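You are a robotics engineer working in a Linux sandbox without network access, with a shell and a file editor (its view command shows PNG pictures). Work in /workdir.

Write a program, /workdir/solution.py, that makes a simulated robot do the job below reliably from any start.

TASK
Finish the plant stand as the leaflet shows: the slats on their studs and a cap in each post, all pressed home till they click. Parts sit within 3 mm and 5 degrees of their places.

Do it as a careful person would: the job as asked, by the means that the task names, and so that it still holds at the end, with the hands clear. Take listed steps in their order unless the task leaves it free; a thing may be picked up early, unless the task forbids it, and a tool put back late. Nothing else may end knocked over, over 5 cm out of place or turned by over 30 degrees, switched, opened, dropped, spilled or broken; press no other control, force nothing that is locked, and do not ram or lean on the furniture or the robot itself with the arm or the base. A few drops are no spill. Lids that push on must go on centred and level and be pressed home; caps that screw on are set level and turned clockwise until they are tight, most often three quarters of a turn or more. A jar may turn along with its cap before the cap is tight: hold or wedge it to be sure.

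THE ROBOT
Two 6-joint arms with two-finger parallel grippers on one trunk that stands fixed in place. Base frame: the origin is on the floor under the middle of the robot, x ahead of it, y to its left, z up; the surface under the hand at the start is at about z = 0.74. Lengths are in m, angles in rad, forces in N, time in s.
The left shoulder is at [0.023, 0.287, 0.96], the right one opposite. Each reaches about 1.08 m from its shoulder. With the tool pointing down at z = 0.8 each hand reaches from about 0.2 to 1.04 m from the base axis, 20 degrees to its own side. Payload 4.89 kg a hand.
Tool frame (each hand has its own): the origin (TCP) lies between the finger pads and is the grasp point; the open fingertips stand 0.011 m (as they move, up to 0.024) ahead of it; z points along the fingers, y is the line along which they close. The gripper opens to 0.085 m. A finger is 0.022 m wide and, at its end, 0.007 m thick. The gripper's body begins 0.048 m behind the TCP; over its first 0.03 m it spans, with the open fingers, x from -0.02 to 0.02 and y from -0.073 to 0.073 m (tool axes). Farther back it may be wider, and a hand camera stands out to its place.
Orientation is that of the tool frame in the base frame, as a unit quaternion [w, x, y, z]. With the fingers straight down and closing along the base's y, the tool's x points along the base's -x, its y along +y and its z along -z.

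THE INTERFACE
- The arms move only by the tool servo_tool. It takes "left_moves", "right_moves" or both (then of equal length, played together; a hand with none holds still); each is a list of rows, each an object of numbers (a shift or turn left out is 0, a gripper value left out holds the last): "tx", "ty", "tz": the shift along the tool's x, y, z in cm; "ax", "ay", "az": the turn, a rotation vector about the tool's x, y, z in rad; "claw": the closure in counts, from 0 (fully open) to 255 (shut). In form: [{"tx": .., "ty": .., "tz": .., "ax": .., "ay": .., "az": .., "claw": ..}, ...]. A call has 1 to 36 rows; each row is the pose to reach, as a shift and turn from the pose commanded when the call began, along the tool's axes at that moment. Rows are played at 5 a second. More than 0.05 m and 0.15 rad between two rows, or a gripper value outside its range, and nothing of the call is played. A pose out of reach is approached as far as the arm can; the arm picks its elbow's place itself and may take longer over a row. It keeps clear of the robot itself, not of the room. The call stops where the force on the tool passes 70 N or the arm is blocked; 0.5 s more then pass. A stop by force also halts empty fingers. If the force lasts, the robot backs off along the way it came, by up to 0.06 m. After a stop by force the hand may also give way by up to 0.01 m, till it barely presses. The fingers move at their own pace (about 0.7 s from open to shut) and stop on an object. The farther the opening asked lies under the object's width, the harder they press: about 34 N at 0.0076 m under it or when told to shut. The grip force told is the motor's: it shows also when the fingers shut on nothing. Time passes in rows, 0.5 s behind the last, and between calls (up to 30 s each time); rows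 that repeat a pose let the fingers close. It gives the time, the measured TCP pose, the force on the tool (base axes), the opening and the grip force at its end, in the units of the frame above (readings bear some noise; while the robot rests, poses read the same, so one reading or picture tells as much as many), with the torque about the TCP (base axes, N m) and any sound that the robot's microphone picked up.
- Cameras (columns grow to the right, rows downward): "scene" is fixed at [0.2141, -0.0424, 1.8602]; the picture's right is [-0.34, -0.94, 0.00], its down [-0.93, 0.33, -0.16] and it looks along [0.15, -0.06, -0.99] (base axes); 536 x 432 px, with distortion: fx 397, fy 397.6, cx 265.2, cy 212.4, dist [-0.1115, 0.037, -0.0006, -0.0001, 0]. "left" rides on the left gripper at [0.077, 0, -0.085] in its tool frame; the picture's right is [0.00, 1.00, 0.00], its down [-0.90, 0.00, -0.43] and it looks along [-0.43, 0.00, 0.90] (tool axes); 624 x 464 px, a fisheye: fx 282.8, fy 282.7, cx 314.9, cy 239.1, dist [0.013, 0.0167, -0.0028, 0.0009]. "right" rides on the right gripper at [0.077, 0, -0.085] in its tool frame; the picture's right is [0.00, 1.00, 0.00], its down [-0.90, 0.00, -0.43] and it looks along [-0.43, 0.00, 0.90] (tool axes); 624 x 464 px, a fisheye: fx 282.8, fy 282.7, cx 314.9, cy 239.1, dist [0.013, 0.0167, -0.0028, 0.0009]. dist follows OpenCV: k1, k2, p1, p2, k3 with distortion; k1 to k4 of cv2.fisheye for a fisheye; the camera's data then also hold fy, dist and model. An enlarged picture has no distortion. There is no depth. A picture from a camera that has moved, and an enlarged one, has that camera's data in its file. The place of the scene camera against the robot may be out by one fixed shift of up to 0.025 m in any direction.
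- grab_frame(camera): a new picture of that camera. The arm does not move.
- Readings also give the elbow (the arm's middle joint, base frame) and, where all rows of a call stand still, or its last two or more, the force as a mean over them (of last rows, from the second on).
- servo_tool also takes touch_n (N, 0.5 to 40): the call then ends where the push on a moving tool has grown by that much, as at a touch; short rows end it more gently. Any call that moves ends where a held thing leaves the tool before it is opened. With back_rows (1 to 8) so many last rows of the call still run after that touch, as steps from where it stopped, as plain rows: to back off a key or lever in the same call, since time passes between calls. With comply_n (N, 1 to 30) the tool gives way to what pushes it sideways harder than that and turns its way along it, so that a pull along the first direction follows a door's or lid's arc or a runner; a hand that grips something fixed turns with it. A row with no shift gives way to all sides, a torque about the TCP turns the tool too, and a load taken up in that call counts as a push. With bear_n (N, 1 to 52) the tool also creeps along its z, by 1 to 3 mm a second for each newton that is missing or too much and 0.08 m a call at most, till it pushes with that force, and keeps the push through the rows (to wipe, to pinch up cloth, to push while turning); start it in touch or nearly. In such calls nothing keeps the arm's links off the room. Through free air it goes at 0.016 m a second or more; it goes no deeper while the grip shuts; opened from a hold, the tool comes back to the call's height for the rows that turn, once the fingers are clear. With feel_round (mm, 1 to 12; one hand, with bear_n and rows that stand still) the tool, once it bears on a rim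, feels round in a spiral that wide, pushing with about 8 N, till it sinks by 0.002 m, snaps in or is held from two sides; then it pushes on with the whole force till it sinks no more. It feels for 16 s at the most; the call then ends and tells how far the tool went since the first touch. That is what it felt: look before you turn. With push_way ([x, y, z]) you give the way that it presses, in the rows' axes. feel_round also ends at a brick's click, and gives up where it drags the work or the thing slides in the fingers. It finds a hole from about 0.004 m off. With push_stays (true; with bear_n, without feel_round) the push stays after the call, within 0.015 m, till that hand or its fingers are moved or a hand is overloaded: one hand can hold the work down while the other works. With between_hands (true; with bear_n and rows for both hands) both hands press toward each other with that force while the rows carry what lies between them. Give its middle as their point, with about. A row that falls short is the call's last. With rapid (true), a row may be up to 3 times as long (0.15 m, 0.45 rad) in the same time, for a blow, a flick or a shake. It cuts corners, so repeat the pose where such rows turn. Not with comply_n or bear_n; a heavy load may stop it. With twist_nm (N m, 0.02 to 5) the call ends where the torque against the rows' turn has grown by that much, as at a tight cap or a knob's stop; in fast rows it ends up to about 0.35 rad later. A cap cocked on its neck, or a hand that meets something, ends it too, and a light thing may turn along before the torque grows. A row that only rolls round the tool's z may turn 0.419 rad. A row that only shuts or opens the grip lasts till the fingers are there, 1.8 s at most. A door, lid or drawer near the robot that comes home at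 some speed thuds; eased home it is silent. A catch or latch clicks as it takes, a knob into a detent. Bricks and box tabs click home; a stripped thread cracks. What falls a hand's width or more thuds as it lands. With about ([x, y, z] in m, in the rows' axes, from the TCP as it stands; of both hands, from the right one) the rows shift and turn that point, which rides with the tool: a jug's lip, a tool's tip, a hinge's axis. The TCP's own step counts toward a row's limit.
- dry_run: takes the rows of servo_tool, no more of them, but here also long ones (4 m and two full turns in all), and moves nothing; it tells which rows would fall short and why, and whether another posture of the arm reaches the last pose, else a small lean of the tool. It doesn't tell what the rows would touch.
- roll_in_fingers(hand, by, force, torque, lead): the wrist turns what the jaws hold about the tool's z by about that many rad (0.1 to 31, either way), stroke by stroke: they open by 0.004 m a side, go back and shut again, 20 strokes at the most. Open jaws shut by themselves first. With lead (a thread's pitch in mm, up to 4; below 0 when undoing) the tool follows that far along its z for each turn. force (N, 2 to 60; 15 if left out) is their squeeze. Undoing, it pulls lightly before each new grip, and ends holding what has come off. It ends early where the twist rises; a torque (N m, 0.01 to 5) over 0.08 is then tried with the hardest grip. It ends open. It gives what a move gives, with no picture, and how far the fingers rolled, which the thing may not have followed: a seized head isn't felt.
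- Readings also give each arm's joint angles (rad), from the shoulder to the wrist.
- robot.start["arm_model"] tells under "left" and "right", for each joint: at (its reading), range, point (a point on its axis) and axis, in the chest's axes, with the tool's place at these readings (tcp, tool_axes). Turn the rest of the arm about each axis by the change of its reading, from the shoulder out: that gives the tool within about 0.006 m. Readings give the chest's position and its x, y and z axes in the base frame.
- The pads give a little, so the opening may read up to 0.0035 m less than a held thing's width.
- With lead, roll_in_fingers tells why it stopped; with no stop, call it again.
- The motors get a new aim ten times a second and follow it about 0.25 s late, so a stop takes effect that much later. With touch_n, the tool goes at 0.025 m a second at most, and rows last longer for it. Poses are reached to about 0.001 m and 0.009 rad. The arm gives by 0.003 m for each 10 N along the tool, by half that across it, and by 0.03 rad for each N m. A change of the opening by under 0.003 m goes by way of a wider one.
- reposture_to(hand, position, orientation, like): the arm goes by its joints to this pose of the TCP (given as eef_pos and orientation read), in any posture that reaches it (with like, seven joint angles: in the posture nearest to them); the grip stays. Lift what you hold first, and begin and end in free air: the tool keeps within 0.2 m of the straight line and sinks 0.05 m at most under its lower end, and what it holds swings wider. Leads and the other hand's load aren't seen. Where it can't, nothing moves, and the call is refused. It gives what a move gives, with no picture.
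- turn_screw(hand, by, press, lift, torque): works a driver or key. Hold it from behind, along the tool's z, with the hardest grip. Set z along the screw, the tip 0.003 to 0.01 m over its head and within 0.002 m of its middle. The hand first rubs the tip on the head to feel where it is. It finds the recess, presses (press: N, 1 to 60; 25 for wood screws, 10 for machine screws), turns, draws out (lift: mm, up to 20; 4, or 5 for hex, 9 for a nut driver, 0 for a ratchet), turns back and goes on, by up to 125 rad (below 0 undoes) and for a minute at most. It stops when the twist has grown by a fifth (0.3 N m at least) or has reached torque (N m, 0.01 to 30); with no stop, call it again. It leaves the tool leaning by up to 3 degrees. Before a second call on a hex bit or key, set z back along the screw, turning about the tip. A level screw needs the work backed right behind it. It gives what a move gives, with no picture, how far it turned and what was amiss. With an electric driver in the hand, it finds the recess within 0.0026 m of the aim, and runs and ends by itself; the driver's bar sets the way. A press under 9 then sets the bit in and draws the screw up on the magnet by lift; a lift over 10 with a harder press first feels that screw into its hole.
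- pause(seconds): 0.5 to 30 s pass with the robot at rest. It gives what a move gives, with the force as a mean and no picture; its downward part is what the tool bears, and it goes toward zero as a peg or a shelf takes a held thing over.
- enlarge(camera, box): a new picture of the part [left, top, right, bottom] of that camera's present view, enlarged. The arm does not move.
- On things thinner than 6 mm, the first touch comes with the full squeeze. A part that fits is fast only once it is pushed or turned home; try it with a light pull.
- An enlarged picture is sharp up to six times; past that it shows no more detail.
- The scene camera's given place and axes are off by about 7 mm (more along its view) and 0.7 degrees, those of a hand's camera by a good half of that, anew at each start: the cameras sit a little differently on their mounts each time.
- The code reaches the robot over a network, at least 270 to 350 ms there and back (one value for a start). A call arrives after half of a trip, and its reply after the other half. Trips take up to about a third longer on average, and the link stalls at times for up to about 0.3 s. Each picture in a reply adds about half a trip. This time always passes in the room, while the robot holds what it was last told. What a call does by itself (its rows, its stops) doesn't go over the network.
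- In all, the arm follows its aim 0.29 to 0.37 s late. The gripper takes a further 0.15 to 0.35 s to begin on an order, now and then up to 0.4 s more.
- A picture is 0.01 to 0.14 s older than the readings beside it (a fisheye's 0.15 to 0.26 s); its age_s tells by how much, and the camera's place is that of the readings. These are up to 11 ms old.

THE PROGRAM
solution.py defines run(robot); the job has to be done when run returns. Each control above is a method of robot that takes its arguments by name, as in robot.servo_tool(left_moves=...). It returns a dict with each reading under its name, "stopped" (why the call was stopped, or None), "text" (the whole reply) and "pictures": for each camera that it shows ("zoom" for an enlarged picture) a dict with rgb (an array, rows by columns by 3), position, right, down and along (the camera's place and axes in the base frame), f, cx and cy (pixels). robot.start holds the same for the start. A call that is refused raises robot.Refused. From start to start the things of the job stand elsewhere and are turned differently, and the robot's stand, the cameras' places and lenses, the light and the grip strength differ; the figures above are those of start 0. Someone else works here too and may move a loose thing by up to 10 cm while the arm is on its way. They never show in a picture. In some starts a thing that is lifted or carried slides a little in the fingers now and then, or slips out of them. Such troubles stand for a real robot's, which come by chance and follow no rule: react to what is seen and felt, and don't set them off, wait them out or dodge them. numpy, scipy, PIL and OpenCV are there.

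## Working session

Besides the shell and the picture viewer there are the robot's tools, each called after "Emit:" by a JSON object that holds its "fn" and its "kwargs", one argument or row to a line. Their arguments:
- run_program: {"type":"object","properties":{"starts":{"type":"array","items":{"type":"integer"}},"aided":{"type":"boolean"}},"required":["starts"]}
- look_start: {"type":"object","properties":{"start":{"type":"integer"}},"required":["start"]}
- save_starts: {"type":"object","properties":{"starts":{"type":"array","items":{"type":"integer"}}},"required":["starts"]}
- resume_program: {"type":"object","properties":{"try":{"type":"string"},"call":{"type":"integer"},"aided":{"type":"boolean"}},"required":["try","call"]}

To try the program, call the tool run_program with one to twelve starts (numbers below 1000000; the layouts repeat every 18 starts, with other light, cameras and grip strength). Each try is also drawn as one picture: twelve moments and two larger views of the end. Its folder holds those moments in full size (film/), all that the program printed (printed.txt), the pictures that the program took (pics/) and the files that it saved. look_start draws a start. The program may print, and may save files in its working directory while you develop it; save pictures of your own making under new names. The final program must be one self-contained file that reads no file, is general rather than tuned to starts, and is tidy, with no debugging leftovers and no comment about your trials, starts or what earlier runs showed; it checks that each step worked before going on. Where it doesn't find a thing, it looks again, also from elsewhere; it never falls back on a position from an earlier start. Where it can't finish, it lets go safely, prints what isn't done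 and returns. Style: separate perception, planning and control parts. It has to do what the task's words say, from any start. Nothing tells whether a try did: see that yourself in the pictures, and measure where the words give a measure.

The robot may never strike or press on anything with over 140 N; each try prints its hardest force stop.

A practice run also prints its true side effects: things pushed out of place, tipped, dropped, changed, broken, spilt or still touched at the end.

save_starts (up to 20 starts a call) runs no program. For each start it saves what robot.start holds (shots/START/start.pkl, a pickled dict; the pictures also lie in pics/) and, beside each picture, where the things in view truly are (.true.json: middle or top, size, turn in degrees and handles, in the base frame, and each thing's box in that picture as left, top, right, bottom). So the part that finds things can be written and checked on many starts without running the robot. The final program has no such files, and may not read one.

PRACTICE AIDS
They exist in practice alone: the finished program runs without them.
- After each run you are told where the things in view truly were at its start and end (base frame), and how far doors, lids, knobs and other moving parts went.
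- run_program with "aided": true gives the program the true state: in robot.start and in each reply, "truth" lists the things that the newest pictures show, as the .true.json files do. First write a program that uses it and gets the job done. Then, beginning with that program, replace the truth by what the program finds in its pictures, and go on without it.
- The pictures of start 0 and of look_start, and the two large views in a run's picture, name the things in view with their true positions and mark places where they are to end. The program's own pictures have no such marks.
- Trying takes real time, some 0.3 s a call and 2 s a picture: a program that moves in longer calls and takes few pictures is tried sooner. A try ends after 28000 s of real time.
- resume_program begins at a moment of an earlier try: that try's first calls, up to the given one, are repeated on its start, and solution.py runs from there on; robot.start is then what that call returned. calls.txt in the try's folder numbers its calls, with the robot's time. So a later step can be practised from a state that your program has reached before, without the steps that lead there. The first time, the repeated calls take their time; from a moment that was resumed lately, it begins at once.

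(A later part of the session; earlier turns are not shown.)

View /workdir/runs/019_start20/film.png

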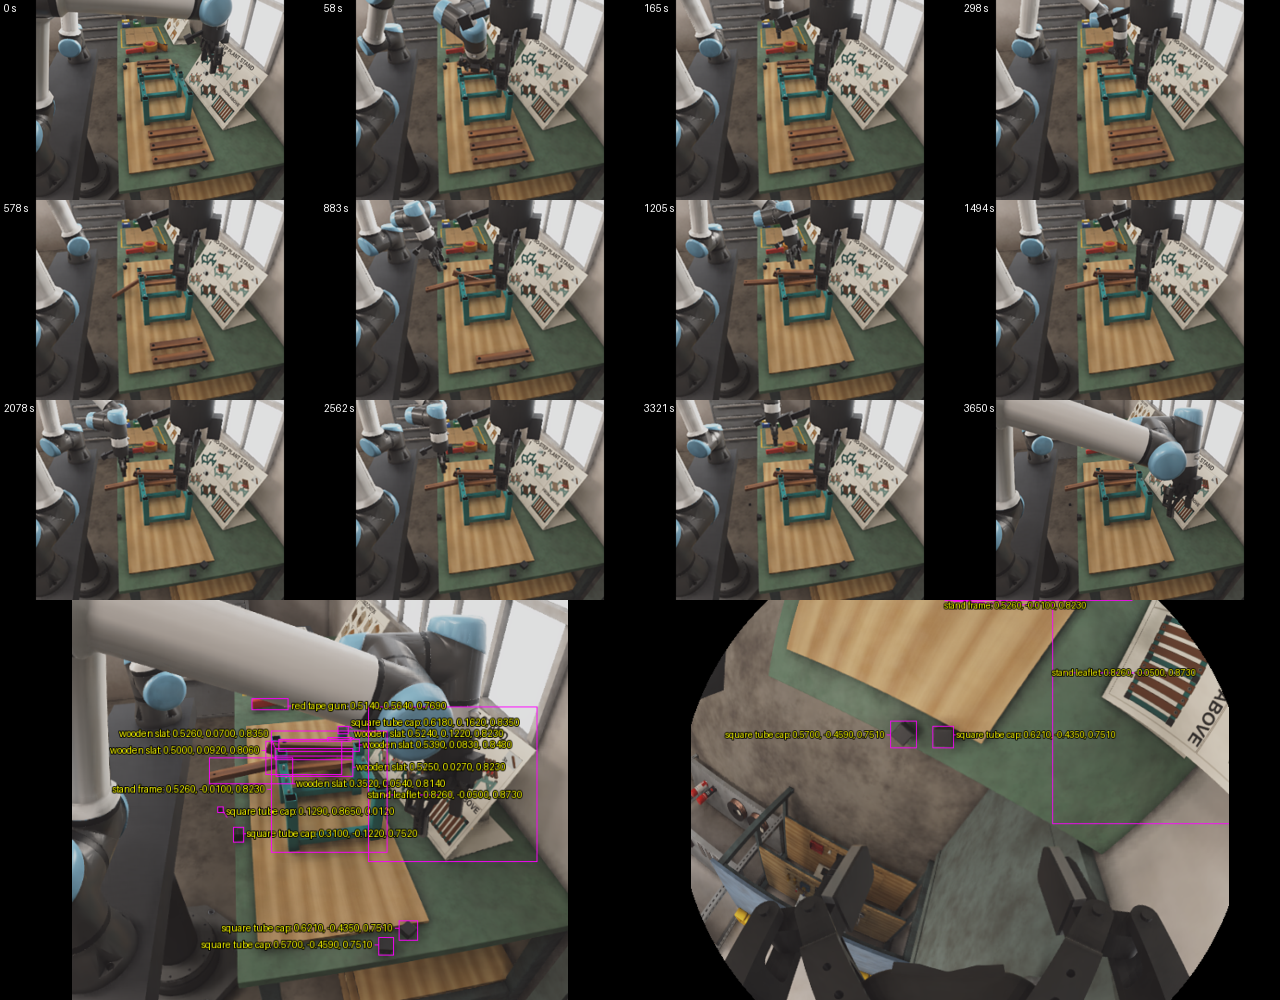

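```bash
cd /workdir; head -8 runs/019_start20/printed.txt; awk -F'[# ]' '{ if ($0 ~ /^#/) n=$2+0; if (n>=150 && n<=500) print }' runs/019_start20/log.txt | grep -v "measure_part    cap\|update_parts\|set_opening\|settle\|has_dropped.*False" | awk '{k=$0; if(k!=p) print; p=k}' | cut -c1-175 | head -150
```

```text
#157 low slat 3: the slat has left the fingers
#243 low slat 3: the slat cannot be set in as it is held
#243 there is no place to lay the slat down
#243 there is no place to lay the slat down
#243 there is no place to lay the slat down
#386 low slat 3: low slat 3 stands 9 mm off its height
#429 low slat 3: the slat has left the fingers
#488 low slat 3: the slat is not under the fingertips
#151 feel   F5 left-0.2 off[-0.6 -0.1 -0.1] f[0.6 0.1 0. ] 
#153 measure_held ag0.80/1.00 n107 d[ 0.  -0.6 -0.  -0.4 -3.7 -0.7] err[0.4 0.2 0.1] yaw0/-90 tilt0/0 
#154 feel   F8 left0.0 off[0.3 0.  0. ] f[ 0.3  0.1 -0.3] 
@@ TEST drop low slat 3 [ 6.  -8.2  9.8]
!! low slat 3: the slat has left the fingers
#167 measure_part    slat [556.6 205.4 757.5] ag0.84/0.90 n594 [556.1 205.2] z757.2 tilt0 err[ 0.1 -0.8  0.2] yaw-2/-92 tilt0/0 
#167 measure_part    slat [536.1  61.7 757.3] ag0.94/0.00 n355 [534.2  54.9] z829.9 tilt144 err[ 0.2 -0.1 -0.1] yaw0/90 tilt144/141 
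#167 admit slat [534.2  54.9 829.9] ag0.94 True err[ 0.2 -0.1 -0.1] yaw0/90 tilt144/141 
#167 measure_part    slat [520.3   3.6 757.3] ag0.27/0.00 n34 [526.   12.5] z756.5 tilt120 err[ -4.  -15.5 -66.5] yaw0/-90 tilt120/0 
#171 measure_part    slat [534.2  54.9 829.9] ag0.97/0.00 n183 [534.4  54.4] z830.3 tilt141 err[ 0.4 -0.6  0.3] yaw0/90 tilt141/141 
#171 measure_part    slat [556.1 205.2 757.2] ag0.68/1.00 n247 [556.4 205.1] z757.4 tilt0 err[ 0.4 -0.9  0.4] yaw-1/-92 tilt0/0 
#175 measure_part    slat [534.4  54.4 830.3] ag0.96/0.00 n186 [534.1  54.3] z830.3 tilt141 err[ 0.1 -0.7  0.3] yaw0/90 tilt141/141 
#175 measure_part    slat [556.4 205.1 757.4] ag0.68/1.00 n243 [556.2 205.1] z757.2 tilt0 err[ 0.2 -0.9  0.2] yaw-1/-92 tilt0/0 
#175 plan_transfer === low slat 3 None (6s)
#175 plan_shove left behindTrue travel[-168.    -0.6    0. ] lean0 (11s)
#179 feel   F3 left-0.6 off[-0.1  0.7 -0.6] f[-0.1  0.4  0.2] 
      #180 535.1 ['heard: pop']
#180 feel   F3.5 left0.2 off[ 0.2  0.7 -0.7] f[-0.1 -0.6 -0.2] 
#186 feel   F5 left-0.2 off[ 0.4 -0.2 -0.2] f[-0.5 -0.4 -0.1] 
      #187 548.3 ['heard: snap']
#187 feel   F20 left17.7 off[ 0.   0.3 17.7] f[ 0.2 -0.5  1.6] 
#192 feel   F5 left0.3 off[-0.   0.7  0.3] f[-0.3 -0.5 -0.5] 
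#193 feel   F20 left17.7 off[ 0.3 -0.2 17.7] f[ 0.  -1.   0.8] 
#198 measure_part    slat [374.4  53.8 830.3] ag0.70/0.02 n323 [369.5  56.7] z795.5 tilt35 err[ 0.5 -0.3  0.5] yaw1/83 tilt35/145 
#198 measure_part    slat [556.2 205.1 757.2] ag0.50/0.89 n32 [555.8 205.3] z757.3 tilt0 err[-0.2 -0.7  0.3] yaw-2/-92 tilt0/0 
#204 measure_part    slat [ 540.8 -319.8  757. ] ag0.96/1.00 n312 [ 541.  -319.6] z756.8 tilt0 err[ 1.   0.4 -0.2] yaw0/-90 tilt0/0 
#204 measure_part    slat [ 541.1 -384.9  757.1] ag0.78/1.00 n347 [ 541.1 -384.8] z756.8 tilt0 err[ 1.1  0.2 -0.2] yaw0/-90 tilt0/0 
#204 plan_transfer === low slat 3 right seat lean0/0 open52 cost0.34 
#208 feel   F5 left-0.3 off[-0.8 -0.3 -0.3] f[ 0.1 -0.1 -0.7] 
#210 measure_held ag0.82/1.00 n106 d[ 0.  -0.7 -0.2 -0.1 -3.9 -2.2] err[ 0.4 -0.1 -1. ] yaw0/-90 tilt0/0 
#211 feel   F8 left-0.3 off[ 0.3 -0.3  0.3] f[ 0.5 -0.7 -1. ] 
#214 measure_held ag0.79/1.00 n104 d[-0.1 -0.5 -0.3 -0.  -1.7 -0.7] err[ 1.  -0.6 -0.2] yaw0/-90 tilt0/1 
#214 relocate True moved[ 1.1  0.7 -0. ] err[1.  0.2 0.3] yaw0/-90 tilt0/0
      #215 614.0 ['heard: pop']
#220 feel   F5 left10.3 off[-0.4 -0.1 10.3] f[ 2.9  0.9 -1.3] 
#223 measure_held ag0.80/1.00 n147 d[ -0.4   0.1  -5.4   0.6 165.5  -1.7] err[ 0.1 -0.4 -0.4] yaw0/-90 tilt10/10 
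#223 relocate True moved[-1.7 -0.1  5.5] err[0.3 0.1 0.3] yaw0/-90 tilt0/0
#225 measure_held ag0.83/0.94 n147 d[-0.3 -0.  -0.2 -0.2 -3.7 -0. ] err[ 0.3  0.3 -0.7] yaw0/-90 tilt0/0 
#225 relocate True moved[ 0.2 -0.1  0.4] err[ 0.5 -0.1  0.3] yaw0/-90 tilt0/0
#230 feel   F5 left7.1 off[ 0.9 -0.2  7.1] f[ 3.3  0.8 -1. ] 
#233 measure_held ag0.83/0.92 n129 d[ -0.5   0.   -2.3   0.3 148.2   2. ] err[ 0.1 -0.2 -1. ] yaw0/-90 tilt8/9 
#233 relocate True moved[-1.5  0.3  6.1] err[1.1 0.2 0.3] yaw1/-89 tilt0/0
#235 measure_held ag0.80/0.81 n129 d[ 0.  -0.1  0.   0.1 -0.2  2.5] err[ 0.9 -0.4 -0.6] yaw1/-89 tilt0/1 
#235 relocate True moved[ 0.2 -0.1 -0.2] err[1.2 0.1 0.3] yaw1/-89 tilt0/0
#238 feel   F5 left3.9 off[1.7 0.  3.9] f[ 0.2 -0.1 -0.6] 
#241 measure_held ag0.76/1.00 n128 d[ -0.4   0.1  -0.8  -0.1 121.9  -3.8] err[ 0.9  0.5 -0.5] yaw1/-89 tilt7/7 
#241 relocate True moved[-0.2  0.   1.3] err[1.1 0.1 0.3] yaw1/-89 tilt0/0
#243 measure_held ag0.77/1.00 n128 d[ 0.1 -0.1  0.3 -0.4  2.6  1.9] err[ 0.6 -0.4 -0.5] yaw1/-89 tilt0/0 
#243 relocate True moved[-0.   0.1 -1.1] err[1.  0.2 0.3] yaw1/-89 tilt0/0
!! low slat 3: the slat cannot be set in as it is held
!! there is no place to lay the slat down
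#244 feel   F3 left116.1 off[ -0.2  -0.7 116.1] f[-0.2  0.1 -1.1] 
#249 feel   F5 left-0.7 off[-0.2  0.6 -0.7] f[ 0.1 -0.8 -0.9] 
      #250 677.2 ['heard: snap']
#250 feel   F20 left17.3 off[-0.1 -0.1 17.3] f[-0.8  0.1  0.9] 
      #251 679.0 ['heard: pop']
#254 feel   F5 left0.6 off[0.4 0.3 0.6] f[ 0.  -0.1  0. ] 
      #255 686.7 ['heard: snap']
#255 feel   F20 left17.3 off[-0.1  0.1 17.3] f[-0.4  0.   0.8] 
      #256 688.5 ['heard: pop']
#259 feel   F5 left0.4 off[-0.2 -0.1  0.4] f[ 0.8 -0.1  1.1] 
      #260 696.2 ['heard: snap']
#260 feel   F20 left17.0 off[ 0.8  0.1 17. ] f[-0.1  0.1  1.3] 
      #261 698.0 ['heard: pop']
#264 feel   F5 left-0.4 off[-0.1 -0.  -0.4] f[ 0.1  0.2 -1.1] 
      #265 705.7 ['heard: snap']
#265 feel   F20 left17.0 off[ 0.2  0.1 17. ] f[-0.1 -0.4  1.4] 
      #266 707.5 ['heard: pop']
#269 feel   F5 left-0.3 off[ 0.1  0.1 -0.3] f[-0.5  0.3  0.2] 
      #270 715.4 ['heard: snap']
#270 feel   F20 left17.1 off[-0.2  0.4 17.1] f[0.  0.  2.1] 
      #271 717.2 ['heard: pop']
#274 feel   F5 left0.4 off[ 0.7 -0.1  0.4] f[-0.2 -1.2 -0.1] 
      #275 724.9 ['heard: snap']
#275 feel   F20 left17.1 off[ 0.2  0.4 17.1] f[ 0.5 -0.7  0.9] 
      #276 726.7 ['heard: pop']
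#279 feel   F5 left0.7 off[ 0.8 -0.1  0.7] f[ 0.1 -0.2  0.7] 
      #280 734.5 ['heard: snap']
#280 feel   F20 left17.1 off[ 0.  -0.1 17.1] f[-0.7 -0.9  0.9] 
      #281 736.2 ['heard: pop']
#284 feel   F5 left-0.2 off[ 0.6 -0.2 -0.2] f[-0.1 -0.2  0.4] 
      #285 744.1 ['heard: snap']
#285 feel   F20 left16.9 off[ 0.   0.  16.9] f[-0.2  0.4  1.6] 
      #286 745.9 ['heard: pop']
#289 feel   F5 left0.6 off[0.3 0.2 0.6] f[-0.1  0.4  0.3] 
      #290 753.7 ['heard: snap']
#290 feel   F20 left17.1 off[-0.2  0.1 17.1] f[-0.5 -0.4  1.3] 
      #291 755.5 ['heard: pop']
#294 feel   F5 left-0.1 off[ 0.2  0.2 -0.1] f[0.7 0.1 0.1] 
      #295 763.2 ['heard: snap']
#295 feel   F20 left17.1 off[ 0.1 -0.1 17.1] f[0.  0.3 1.9] 
      #296 765.0 ['heard: pop']
#299 feel   F5 left-0.1 off[ 0.  -0.  -0.1] f[0.3 0.2 0.3] 
      #300 772.9 ['heard: snap']
#300 feel   F20 left17.1 off[-0.1 -0.1 17.1] f[-0.2  0.8  1.3] 
      #301 774.7 ['heard: pop']
#305 feel   F5 left0.1 off[0.4 0.1 0.1] f[-1.4 -0.1  0.6] 
#306 feel   F20 left17.1 off[ 0.   0.  17.1] f[ 0.1 -0.1  0.8] 
#313 measure_part    slat [ 541.1 -384.8  756.8] ag0.84/1.00 n356 [ 540.8 -384.8] z757.3 tilt0 err[0.8 0.2 0.3] yaw0/-90 tilt0/0 
#313 plan_transfer === low slat 3 None (98s)
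#313 plan_shove right behindFalse travel[30.  0.  0.] lean0 (3s)
#316 feel   F3 left-0.8 off[-0.3  0.2 -0.8] f[-0.1  0.  -0.2] 
#317 feel   F2 left5.8 off[-0.2  0.2  5.8] f[ 0.   0.3 -0.3] 
#327 measure_part    slat [369.5  56.7 795.5] ag0.46/0.00 n158 [376.6  54.8] z815.3 tilt169 err[22.6  0.8  5.3] yaw1/91 tilt169/170 
#330 measure_part    slat [369.5  56.7 795.5] ag0.35/0.00 n246 [362.3  52.9] z815.8 tilt154 err[ 8.3 -1.1  5.8] yaw-2/91 tilt154/170 
#333 measure_part    slat [369.5  56.7 795.5] ag0.30/0.00 n328 [360.1  53.2] z816.3 tilt159 err[ 6.1 -0.8  6.3] yaw-2/91 tilt159/170 
#333 measure_part    slat [489.4  75.  841. ] ag0.23/0.00 n341 [496.3  79.1] z817.8 tilt158 err[ 1.3 -9.9 10.8] yaw-6/1 tilt158/93 
#333 measure_part    slat [387.5  46.7 757.3] ag0.15/0.15 n429 [382.6  49.1] z749.0 tilt77 err[ 28.6  -4.9 -61. ] yaw174/91 tilt77/170 
#333 measure_part    slat [467.4 120.9 757.3] ag0.25/0.00 n388 [479.5 108.3] z778.6 tilt112 err[-15.5  19.3 -28.4] yaw171/1 tilt112/93 
#340 measure_part    slat [ 569.6 -384.8  757.3] ag0.42/0.00 n260 [ 560.9 -384.4] z758.0 tilt129 err[6.9 0.6 1. ] yaw0/-90 tilt129/0 
#342 measure_part    slat [ 569.6 -384.8  757.3] ag0.45/0.00 n390 [ 561.  -384.4] z757.0 tilt129 err[ 7.   0.6 -0. ] yaw0/-90 tilt129/0 
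#344 measure_part    slat [ 569.6 -384.8  757.3] ag0.39/0.00 n498 [ 573.1 -384.4] z757.1 tilt180 err[19.1  0.6  0.1] yaw0/-90 tilt180/0 
#344 measure_part    slat [ 559.6 -382.8  757.3] ag0.87/1.00 n690 [ 554.4 -384.4] z757.1 tilt0 err[0.4 0.6 0.1] yaw0/-90 tilt0/0 
#344 admit slat [ 554.4 -384.4  757.1] ag0.87 True err[0.4 0.6 0.1] yaw0/-90 tilt0/0 
#349 measure_part    slat [ 554.4 -384.4  757.1] ag0.79/1.00 n356 [ 554.7 -384.1] z757.3 tilt0 err[0.7 0.9 0.3] yaw0/-90 tilt0/0 
#349 plan_transfer === low slat 3 right seat lean0/0 open52 cost0.35 
#352 feel   F5 left0.2 off[-0.1  0.8  0.2] f[0.4 0.8 0.6] 
#354 measure_held ag0.75/1.00 n110 d[ 0.1 -0.6  0.1 -0.1 -3.1  1.8] err[ 0.5 -0.5  0.1] yaw0/-90 tilt0/0 
#355 feel   F8 left0.2 off[-0.5  0.2 -0.2] f[ 0.6  0.3 -2. ] 
#358 measure_held ag0.76/1.00 n107 d[-0.1 -0.4  0.1 -0.1 -2.6  0.8] err[ 0.5  0.6 -0.6] yaw0/-90 tilt0/0 
#358 relocate False moved[0. 0. 0.] err[1.  0.2 0.3] yaw1/-89 tilt0/0
#361 relocate True moved[ 0.4  0.2 -0.5] err[1.4 0.4 0.3] yaw1/-89 tilt0/0
#365 feel   F5 left4.6 off[0.7 0.1 4.6] f[ 3.5  0.6 -1.4] 
#368 measure_held ag0.75/0.92 n147 d[  0.3  -0.2  -0.    0.4 111.9  -4.1] err[ 0.8  0.1 -0.4] yaw1/-89 tilt6/7 (4s)
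#368 relocate True moved[-0.1 -0.3  0.4] err[1.3 0.1 0.3] yaw1/-89 tilt0/0
#371 feel   F5 left3.5 off[ 0.3 -0.1  3.5] f[-0.4 -0.9  0.1] 
#374 measure_held ag0.92/0.96 n123 d[ -0.1   0.2  -0.7   0.4 110.8   1.2] err[ 0.6 -0.4 -1.1] yaw1/-89 tilt7/7 
#374 relocate True moved[-0.1  0.1  0.7] err[1.2 0.2 0.3] yaw1/-89 tilt0/0
#380 feel   F5 left1.5 off[1.4 0.2 1.6] f[ 1.  -1.3 -1.6] 
#385 feel   F5 left6.3 off[-0.1  0.2  6.3] f[0.5 0.5 0.5] 
!! low slat 3: low slat 3 stands 9 mm off its height
#398 measure_part    slat [556.6 205.2 757.3] ag0.79/0.85 n539 [556.1 205.4] z757.1 tilt0 err[ 0.1 -0.6  0.1] yaw179/-92 tilt0/0 
#398 admit slat [556.1 205.4 757.1] ag0.79 True err[ 0.1 -0.6  0.1] yaw179/-92 tilt0/0 
#398 measure_part    slat [526.9 103.2 757.3] ag0.20/0.50 n161 [521.  114.4] z773.9 tilt78 err[ 23.   21.4 -34.1] yaw173/26 tilt78/102 
#398 admit slat [526.9 103.2 757.3] ag0.00 True err[ 28.9  10.2 -50.7] yaw177/26 tilt0/102 
#398 measure_part    slat [541.1  35.2 757.3] ag0.54/0.00 n252 [530.3  64.1] z809.1 tilt171 err[  3.3 -10.9 -22.9] yaw7/-89 tilt171/5 
#398 admit slat [530.3  64.1 809.1] ag0.54 False err[  3.3 -10.9 -22.9] yaw7/-89 tilt171/5 
#402 measure_part    slat [556.1 205.4 757.1] ag0.91/1.00 n356 [556.4 205.4] z757.5 tilt0 err[ 0.4 -0.6  0.5] yaw178/-92 tilt0/0 
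#402 measure_part    slat [526.9 103.2 757.3] ag0.20/0.00 n53 [526.9 133.1] z759.8 tilt152 err[  0.9  11.1 -63.2] yaw-179/-89 tilt152/0 
#402 measure_part    slat [546.5  35.3 757.3] ag0.30/0.00 n58 [547.6  24.8] z760.9 tilt130 err[ 20.6  -3.2 -62.1] yaw-178/-89 tilt130/0 
#402 measure_part    slat [518.4  61.3 757.3] ag0.42/0.00 n86 [517.7  55.3] z759.4 tilt110 err[ 19.7 -37.7 -48.6] yaw3/26 tilt110/102 
#407 measure_part    slat [556.4 205.4 757.5] ag0.86/1.00 n331 [556.2 205.2] z757.5 tilt0 err[ 0.2 -0.8  0.5] yaw178/-92 tilt0/0 
#407 measure_part    slat [534.8  59.3 757.3] ag0.05/0.00 n36 [531.7  42.7] z767.0 tilt96 err[  4.7  14.7 -56. ] yaw168/-89 tilt96/0 
#407 measure_part    slat [588.7  75.4 757.3] ag0.32/0.00 n96 [604.4  73.5] z767.1 tilt160 err[ 77.4  -1.5 -64.9] yaw170/-89 tilt160/5 
#407 measure_part    slat [486.8  37.2 757.3] ag0.18/0.00 n52 [494.1  32.8] z760.2 tilt118 err[-32.9   4.8 -62.8] yaw2/-89 tilt118/0 
#407 admit cap [710.8  63.7 767.3] ag0.00 True err[ 136.8 -369.3    9.8] yaw0/89 tilt0/0 
#407 admit cap [704.6 121.2 757.3] ag0.52 True err[ 130.6 -311.8   -0.2] yaw95/89 tilt0/0 
#407 plan_transfer === low slat 3 left seat lean0/0 open37 cost1.33 
#410 feel   F5 left-0.6 off[-0.7 -0.2 -0.6] f[ 0.2  1.1 -0.3] 
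#412 measure_held ag0.97/1.00 n111 d[ 0.2 -0.2  3.1 -0.1 11.7  4. ] err[-0.2 -0.  -2.5] yaw178/-91 tilt1/0 
```

```bash
cd /workdir; wc -l src/p?.py; cat src/p5.py
```

```text
   396 src/p1.py
   694 src/p2.py
   470 src/p3.py
   156 src/p4.py
   459 src/p5.py
  2175 total


# =====================================================================================================
# The job
# =====================================================================================================

ATTEMPTS = 12
ROOMS = (0.014, 0.007, 0.002)
PUSH_IN = 16.0
PRESSES = (20.0, 30.0, 40.0)
SEARCH_STEPS = [(0, 0), (0, 0), (1.5, 0), (-1.5, 0), (0, 1.5), (0, -1.5), (3, 0), (-3, 0)]


def ring(centre, radius):
    return centre + radius * np.array([X, Y, -X, -Y])


class Job:
    def __init__(self, robot):
        self.link = Link(robot)
        self.hands = {side: Hand(self.link, side) for side in ("left", "right")}
        self.scene, self.active = None, self.hands["left"]
        self.fallen, self.not_found, self.stand_in_doubt, self.pops = [], set(), False, 0

    # ----- Getting about

    def other(self, hand):
        return self.hands["left" if hand.side == "right" else "right"]

    def planner(self, hand, without=None, beside=None):
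        """A planner for one hand, with the other one parked or else at the pose `beside`."""
        arm = self.other(hand).arm
        obstacles = self.scene.obstacles(without) + arm.shape(arm.parking if beside is None else beside)
        return Planner(hand.side, hand.arm, self.scene, obstacles)

    def park(self, hand):
        if distance(hand.pose, hand.arm.parking) > 0.02:
            self.go(hand, hand.arm.parking)

    def go(self, hand, goal, opening=None):
        planner = self.planner(hand, beside=self.other(hand).pose)
        paths = (planner.route(hand.pose, goal, hand.gear(opening), bool(hand.load), room) for room in ROOMS)
        path = next(filter(None, paths), None)
        if path is None:
            raise Setback(f"there is no free way for the {hand.side} hand")
        self.active = hand
        hand.follow(path, opening)

    def travel(self, hand, goal, opening=None):
        self.park(self.other(hand))
        self.go(hand, goal, opening)

    # ----- Looking

    def look(self, target, reach, radius=None, earlier=(), hand=None, vary_roll=False):
        """Take a picture of the target from a new place, with this hand or the one that suits best."""
        options = []
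        for one in [hand] if hand else self.hands.values():
            opening = None if one.load else FULL_OPENING
            places = self.planner(one).viewpoints(target, reach, one.gear(opening), one.pose, earlier, vary_roll)
            options += [(cost + 0.25 * (one is not self.active), one, pose, opening) for cost, pose in places]
        for _, one, pose, opening in sorted(options, key=lambda option: option[0])[:12]:
            if self.planner(one).route(one.pose, pose, one.gear(opening)):
                self.travel(one, pose, opening)
                return one.picture(None if radius is None else ring(target, radius))
        raise Setback("there is no place to look from")

    def look_around(self, target, reach, count=2, hand=None):
        views = []
        for _ in range(count):
            views.append(self.look(target, reach, earlier=views, hand=hand))
        return views

    def find_stand(self):
        """Find the stand in the first pictures, or else in more pictures from high above the bench."""
        views = [View(self.link.robot.start["pictures"]["scene"])] + [hand.first_view for hand in self.hands.values()]
        for x, y in (0.45, 0.3), (0.65, 0.3), (0.45, 0.45), (None, None):
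            stand, score = find_stand(views)
            if score > 0.45:
                self.scene = Scene(stand)
                return
            if x:
                for hand, way in zip(self.hands.values(), (1, -1)):
                    hand.move(shift(x, way * y, 1.15) @ FINGERS_DOWN, step=0.04)
                views = [hand.picture() for hand in self.hands.values()]
                views.append(View(self.link.call("grab_frame", camera="scene")["pictures"]["scene"]))
        raise Setback("the stand is not to be seen")

    def find_stand_again(self, hand):
        """Find the stand near where it was, with one hand's camera; gives the views."""
        scene = self.scene
        views = self.look_around(transform(scene.stand, 0.1 * Z), 0.36, hand=hand)
        for half, cell, yaws in (0.15, 0.005, np.arange(-45, 46, 3)), (0.015, 0.002, np.arange(-3, 3.1, 0.5)):
            stand, score = search_stand(views, scene.stand, half, cell, np.radians(yaws))
            if score < 0.35:
                raise Setback("the stand is not to be seen")
            scene.stand = stand
        return views

    def confirm_stand(self, hand, view, trusted):
        """Correct the stand's pose by a picture or, failing that, by enlargements of the posts in it."""
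        scene = self.scene
        if relocate_stand(scene, [view], trusted):
            return
        tops = transform(scene.stand, POST_TOPS[scene.open_posts()])
        tops = tops[view.contains(view.project(tops), border=15) & ~view.blind.crossed_by(view.origin, tops)]
        if not relocate_stand(scene, [view] + [hand.picture(ring(top, 0.03)) for top in tops], trusted):
            self.stand_in_doubt = True
            raise Setback("the stand's posts are not where they were")

    def settle_doubt(self):
        """Find the stand anew, and any part that has got into a seat by itself."""
        scene = self.scene
        views = self.find_stand_again(self.active)
        for post in scene.open_posts()[:3]:
            views += self.look_around(transform(scene.stand, POST_TOPS[post]), 0.2)
        relocate_stand(scene, views[2:])
        for seat in scene.empty_seats(CAP):
            seat.filled = has_dropped_in(scene, seat, views)
        self.stand_in_doubt = False

    def calibrate(self, hand):
        """Measure how the hand's camera sits on its mount, by the stand's posts; gives the views."""
        scene = self.scene
        for _ in range(3):
            views = self.find_stand_again(hand)
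            near = math.copysign(0.085, transform(inverse(scene.stand), hand.arm.shoulder)[1])
            for y, reach in (near, 0.2), (near, 0.28), (near, 0.2), (-near, 0.24), (0, 0.2):
                views.append(self.look(transform(scene.stand, (0, y, 0.125)), reach, 0.14, views, hand, vary_roll=True))
            for stray in 0.025, 0.006:
                found = [sight_posts(view, scene.stand, scene.open_posts(), stray=stray) for view in views]
                if sum(map(bool, found)) < 6:
                    break
                scene.stand, hand.mount_error, typical = calibrate(sum(found, []), scene.stand)
                for view in views:
                    view.pose = nudged(view.reported, hand.mount_error)
            else:
                if typical < 0.3:
                    return views
        raise Setback(f"the {hand.side} camera's pictures do not agree")

    def get_bearings(self):
        self.find_stand()
        scene, views = self.scene, []
        for hand in self.hands.values():
            views += self.calibrate(hand)
        scene.board = scene.stand
        for x, y in (-0.08, -0.33), (-0.17, 0), (-0.08, 0.33):
            views += self.look_around(transform(scene.board, (x, y, 0)), 0.32)
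        scene.board = find_board(views, scene.stand)
        scene.bench_limits, scene.leaflet = find_bench_limits(views, scene.board), find_leaflet(views, scene)
        update_parts(scene, views, scene.board[:3, 3], 0.3, 0.6)

    def verify(self, parts):
        """Inspect parts that have only been seen from afar, where other things can look like one."""
        for part in parts:
            if part in self.scene.parts:
                with contextlib.suppress(Setback):
                    self.inspect(part)

    def search_near(self, kind, place, thorough):
        """Look around a place for a missing part; tells whether one has been found."""
        scene, target = self.scene, np.array([*place[:2], self.scene.board[2, 3] + 0.04])
        missing, known = scene.missing(kind), scene.loose_parts(kind)
        views = self.look_around(target, 0.3, count=4 if thorough else 2)
        update_parts(scene, views, target, 0.25, 0.25)
        self.verify([part for part in scene.loose_parts(kind) if part not in known])
        for seat in scene.empty_seats(kind) if thorough else ():
            seat.filled = scene.missing(kind) >= missing and has_dropped_in(scene, seat, views)
        if thorough and scene.missing(kind) >= missing:
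            self.verify(find_fallen(scene, kind, views, target))
        return scene.missing(kind) < missing

    def search(self, kind):
        """Go over the whole work place for a missing part, first briefly and then from all sides."""
        scene, missing = self.scene, self.scene.missing(kind)
        self.verify([part for part in scene.loose_parts(kind) if part.agreement == 0])
        places = [(x, y, 0) for x, way in ((-0.12, 1), (0.14, -1)) for y in way * np.array([0.42, 0.14, -0.14, -0.42])]
        for thorough, place in itertools.product((False, True), places):
            if scene.missing(kind) < missing:
                return
            with contextlib.suppress(Setback):
                self.search_near(kind, transform(scene.board, place), thorough)
        if scene.missing(kind) >= missing:
            self.not_found.add(kind)

    def inspect(self, part):
        """Measure a part and what lies around it from close by; tells whether it was where it was thought."""
        scene, target, views = self.scene, part.boxes().centres.mean(0), []
        reach, radius = (0.24, 0.15) if part.kind is SLAT else (0.19, 0.11)
        for count in range(1, 5):
            views.append(self.look(target, reach, radius, views))
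            if count > 1 and measure_part(scene, part, views).agreement > CONVINCING:
                break
        part.agreement = 0
        update_parts(scene, views, target, 0.2, 0.2)
        return part.agreement > 0 and np.linalg.norm(part.pose[:3, 3] - target) < 0.03

    # ----- Handling a part

    def pick(self, hand, plan):
        part, grasp, scene = plan.part, plan.grasp, self.scene
        self.travel(hand, approach_to(part.pose @ grasp.tool), plan.opening)
        view = hand.picture(None if part.kind is SLAT else ring(part.pose[:3, 3], 0.035))
        fit = fit_part(part.kind, part.pose, [view], [0.003, 0.003, 0.0001, 0.001, 0.001, 0.03],
                       scene.surroundings(part.kind, part), spans=(0.002, 0.0012, 0.0012), axes=np.eye(3))
        if fit.edges >= FEWEST_EDGES:
            if fit.agreement < 0.35 or distance(fit.pose, part.pose) > 0.004:
                raise Setback(f"the {part.kind.name} is no longer where it was")
            part.pose = fit.pose
        tool = part.pose @ grasp.tool
        hand.settle(approach_to(tool), 0.001)
        if hand.feel(tool, step=0.004) > 0.0025:
            raise Setback(f"the fingers met something on their way to the {part.kind.name}")
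        hand.set_opening(0)
        off = difference(tool, hand.pose)
        hand.load = Load(part, grasp.tool @ shift(off[0], 0, off[2]) @ turn(Y, off[4]), grasp.width)
        if hand.holds() and not (part.kind is SLAT and self.is_held_elsewhere(hand)):
            scene.parts.remove(part)
            if hand.feel(plan.way_out @ hand.pose, force=8, step=0.005) < 0.005:
                return
            hand.feel(tool)
            scene.add(part)
        hand.load = None
        hand.set_opening(plan.opening)
        raise Setback(f"the {part.kind.name} was not gripped as planned or does not come free")

    def is_held_elsewhere(self, hand):
        """Whether a picture shows the fingers at another place along the slat than the one planned."""
        planned = hand.pose @ inverse(hand.load.grip)
        fit = measure_held(SLAT, planned, hand.pose, hand.picture(), hand.opening)
        return fit.ring_agreement > PLAUSIBLE and distance(fit.pose, planned) > 0.015

    def shove(self, part, plan):
        """Slide a part along with the shut fingertips, too gently to shift the stand."""
        hand, way = self.hands[plan.side], unit(plan.travel)
        self.travel(hand, approach_to(plan.start), opening=0)
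        hand.set_opening(0)
        hand.settle(approach_to(plan.start), 0.001)
        if hand.feel(plan.start, force=3, step=0.004) > 0.003:
            raise Setback(f"the fingers met something on their way to the {part.kind.name}")
        if plan.from_behind:
            hand.feel(shift(*plan.travel) @ plan.start, force=3.5, step=0.004)
        elif hand.feel(shift(z=-0.007) @ plan.start, force=2, step=0.002) > 0.002:
            hand.drag(plan.travel)
        else:
            raise Setback(f"the {part.kind.name} is not under the fingertips")
        part.pose = shift(*way * ((hand.pose - plan.start)[:3, 3] @ way - plan.from_behind * RUN_UP)) @ part.pose
        hand.move(shift(*-0.004 * way if plan.from_behind else 0.004 * Z) @ hand.pose)
        hand.move(approach_to(hand.pose), step=0.008)

    def put_down(self, hand, goal):
        load = hand.load
        self.travel(hand, shift(z=LIFT) @ goal @ load.grip)
        hand.settle(shift(z=LIFT) @ goal @ load.grip, 0.001)
        hand.feel(shift(z=-0.002) @ goal @ load.grip, force=3, step=0.002)
        self.release(hand)

    def release(self, hand):
        load = hand.load
        load.part.pose = hand.pose @ inverse(load.grip)
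        self.scene.add(load.part)
        hand.let_go(3 * RELEASE)
        hand.move(backed(hand.pose, LIFT), step=0.005)

    def aim(self, hand, seat, goal):
        """Hold the part over its seat and measure both in one picture; gives the part's pose at home."""
        scene, load = self.scene, hand.load

        def home():
            return min(seat.kind.alike(scene.stand @ seat.place), key=lambda pose: turn_between(pose, goal))

        for _ in range(4):
            overhead = entry_and_overhead(seat.kind, home(), load.grip, scene.stand)[1]
            self.travel(hand, overhead)
            both = load.boxes().at(hand.pose).grown(0.006) + seat.kind.shape.at(home()).grown(0.008)
            view = hand.picture(None if seat.kind is SLAT else both.corners().reshape(-1, 3))
            fit = measure_held(seat.kind, hand.pose @ inverse(load.grip), hand.pose, view, hand.opening)
            if fit.agreement > 0.45:
                load.grip = inverse(fit.pose) @ hand.pose
            self.confirm_stand(hand, view, trusted=0.0025 if seat.kind is SLAT else 0.012)
            if distance(entry_and_overhead(seat.kind, home(), load.grip, scene.stand)[1], overhead) < 0.012:
                return home()
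        raise Setback(f"the seat of {seat.name} cannot be made out")

    def insert(self, hand, seat, goal):
        """Lower the held part onto its studs or push it into its post, and let go."""
        load, kind = hand.load, seat.kind
        for step in SEARCH_STEPS:
            goal = self.aim(hand, seat, goal)
            above = self.planner(hand).way_in(kind, shift(z=0.003) @ goal, load.grip, load.width, True, math.inf)
            if above is None or abs(load.grip[0, 3]) > 0.055:
                raise Setback(f"the {kind.name} cannot be set in as it is held")
            aimed = shift(*hand.pose[:3, :2] @ step / 1000 * (1, 1, 0)) @ goal
            entry = entry_and_overhead(kind, aimed, load.grip, self.scene.stand)[0]
            hand.move(shift(z=0.006) @ entry, step=0.01)
            hand.settle(shift(z=0.003) @ entry, 0.0007 if kind is SLAT else 0.0004)
            snaps, tool = self.link.count("snap"), shift(z=kind.let_go_at) @ aimed @ load.grip
            short = hand.feel(tool, step=0.002)
            if kind is CAP and short < 0.007 and self.link.count("snap") == snaps:
                hand.feel(shift(z=-short - 0.006) @ hand.pose, force=PUSH_IN, step=0.0015)
                short = hand.pose[2, 3] - tool[2, 3]
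            seat.clicked = self.link.count("snap") > snaps
            if seat.clicked or short < 0.5 * (kind.engagement - kind.let_go_at):
                hand.let_go(RELEASE)
                seat.filled = True
                hand.move(shift(z=0.016) @ backed(hand.pose, 0.008), step=0.005)
                return
            overlong = short + kind.let_go_at - kind.engagement
            if 0.0015 < overlong < 0.008:
                load.grip = inverse(goal) @ shift(z=overlong) @ goal @ load.grip
            hand.move(shift(z=max(0.005, 0.005 - overlong)) @ hand.pose, step=0.004)
        raise Setback(f"{seat.name} does not go in")

    def press(self, seat):
        """Press a part home with the shut fingertips, harder until it has clicked, and check its height by touch."""
        top = transform(self.scene.stand @ seat.place, seat.kind.top * Z)
        for hand in self.active, self.other(self.active):
            pose = self.planner(hand).pressing(top, hand.pose)
            if pose is not None:
                break
        else:
            raise Setback(f"{seat.name} cannot be reached to press it")
        self.travel(hand, shift(z=0.02) @ pose, opening=0)
        hand.set_opening(0)
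        hand.settle(shift(z=0.02) @ pose, 0.001)
        snaps = self.link.count("snap")
        height = 0.003 + hand.feel(shift(z=0.003) @ pose, step=0.004)
        for force in PRESSES if height < seat.kind.engagement - 0.003 else ():
            hand.feel(shift(z=pose[2, 3] - hand.pose[2, 3] - 0.008 - force / 2000) @ hand.pose, force, step=0.002)
            height = hand.pose[2, 3] - pose[2, 3]
            seat.clicked |= self.link.count("snap") > snaps
            if seat.clicked or height < -0.004:
                break
        hand.move(shift(z=0.02) @ pose, step=0.008)
        if abs(height) > 0.003:
            seat.filled = seat.clicked = False
            self.fallen.append((seat.kind, top))
            raise Setback(f"{seat.name} stands {1000 * height:.0f} mm off its height")
        seat.pressed = True

    # ----- After a setback

    def recover(self):
        """Get the hand off whatever it is near, and empty."""
        hand = self.active
        for _ in range(3):
            if hand.load and not hand.holds():
                self.fallen.append((hand.load.part.kind, hand.pose[:3, 3]))
                hand.load = None
            try:
                if self.planner(hand).gap(hand.pose, hand.gear()) < 0.012:
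                    hand.move(shift(z=0.008) @ backed(hand.pose, 0.025), step=0.006)
                if hand.load:
                    self.set_aside(hand)
                return
            except Setback as setback:
                print(setback)
        if hand.load:
            hand.feel(shift(z=min(self.scene.supports()) - hand.pose[2, 3]) @ hand.pose, force=3)
            self.release(hand)

    def set_aside(self, hand):
        load, planner = hand.load, self.planner(hand)
        tilts = [tilt for tilt, _, _ in ways_to_lay(load.part.kind)]
        for tilt in (tilt for tilt in tilts if lean(tilt @ load.grip) < STEEPEST_LEAN):
            for goal in itertools.chain(*free_places(self.scene, load.part, tilt, hand.pose)):
                above = planner.way_in(load.part.kind, goal, load.grip, load.width, False)
                if above is not None and planner.route(hand.pose, above, hand.gear()):
                    return self.put_down(hand, goal)
        raise Setback(f"there is no place to lay the {load.part.kind.name} down")

    def find_what_fell(self):
        """Look for each part that has fallen, which is then the first to be taken up."""
        while self.fallen:
            kind, place = self.fallen.pop()
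            known = list(self.scene.parts)
            if not self.search_near(kind, place, thorough=True):
                self.search(kind)
            for part in self.scene.parts:
                part.failures -= part not in known

    # ----- The steps of the leaflet

    def advance(self, seat):
        """Bring one part a move nearer to the seat."""
        scene = self.scene
        at_hand = any(part.agreement > 0 and part.failures < 3 for part in scene.loose_parts(seat.kind))
        if not at_hand and scene.missing(seat.kind) > 0 and seat.kind not in self.not_found:
            self.search(seat.kind)
        for part in [] if seat.filled else parts_for(scene, seat)[:1]:
            part.failures += 1
            if not self.inspect(part):
                return
            planners = [self.planner(hand, without=part) for hand in self.hands.values()]
            plan = plan_transfer(planners, part, seat)
            if plan is None:
                shove = plan_shove(planners, part)
                if shove is None:
                    raise Setback(f"there is no way to take that {part.kind.name}")
                return self.shove(part, shove)
            hand = self.hands[plan.side]
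            self.pick(hand, plan)
            if plan.seat:
                self.insert(hand, seat, plan.goal)
            else:
                self.put_down(hand, plan.goal)
                part.failures = -1

    def next_seat(self):
        """The first seat that is not done. Once a part has been heard to pop loose, all are pressed again."""
        if self.link.count("pop") > self.pops:
            self.pops = self.link.count("pop")
            for seat in self.scene.seats:
                seat.pressed = False
        return next((seat for seat in self.scene.seats
                     if not seat.pressed and seat.attempts < ATTEMPTS + 3 * seat.filled), None)

    def finish(self):
        self.get_bearings()
        while seat := self.next_seat():
            seat.attempts += 1
            try:
                if self.stand_in_doubt:
                    self.settle_doubt()
                self.find_what_fell()
                if seat.filled:
                    self.press(seat)
                else:
                    self.advance(seat)
            except Setback as setback:
                print(f"{seat.name}: {setback}")
                self.recover()

    def withdraw(self):
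        for hand in self.active, self.other(self.active):
            try:
                self.park(hand)
            except Setback as setback:
                print(setback)

    def report(self):
        seats = self.scene.seats if self.scene else leaflet_seats()
        faults = {"Not mounted": [seat for seat in seats if not seat.filled],
                  "Mounted, but not pressed home": [seat for seat in seats if seat.filled and not seat.pressed],
                  "Pressed, but not heard to click": [seat for seat in seats if seat.pressed and not seat.clicked]}
        lines = [f"{fault}: {', '.join(seat.name for seat in which)}" for fault, which in faults.items() if which]
        print("\n".join(lines) or "All slats and caps have clicked home.")


def run(robot):
    job = Job(robot)
    try:
        job.finish()
    except Setback as setback:
        print(f"The job stops: {setback}")
    if job.scene:
        job.withdraw()
    job.report()
```

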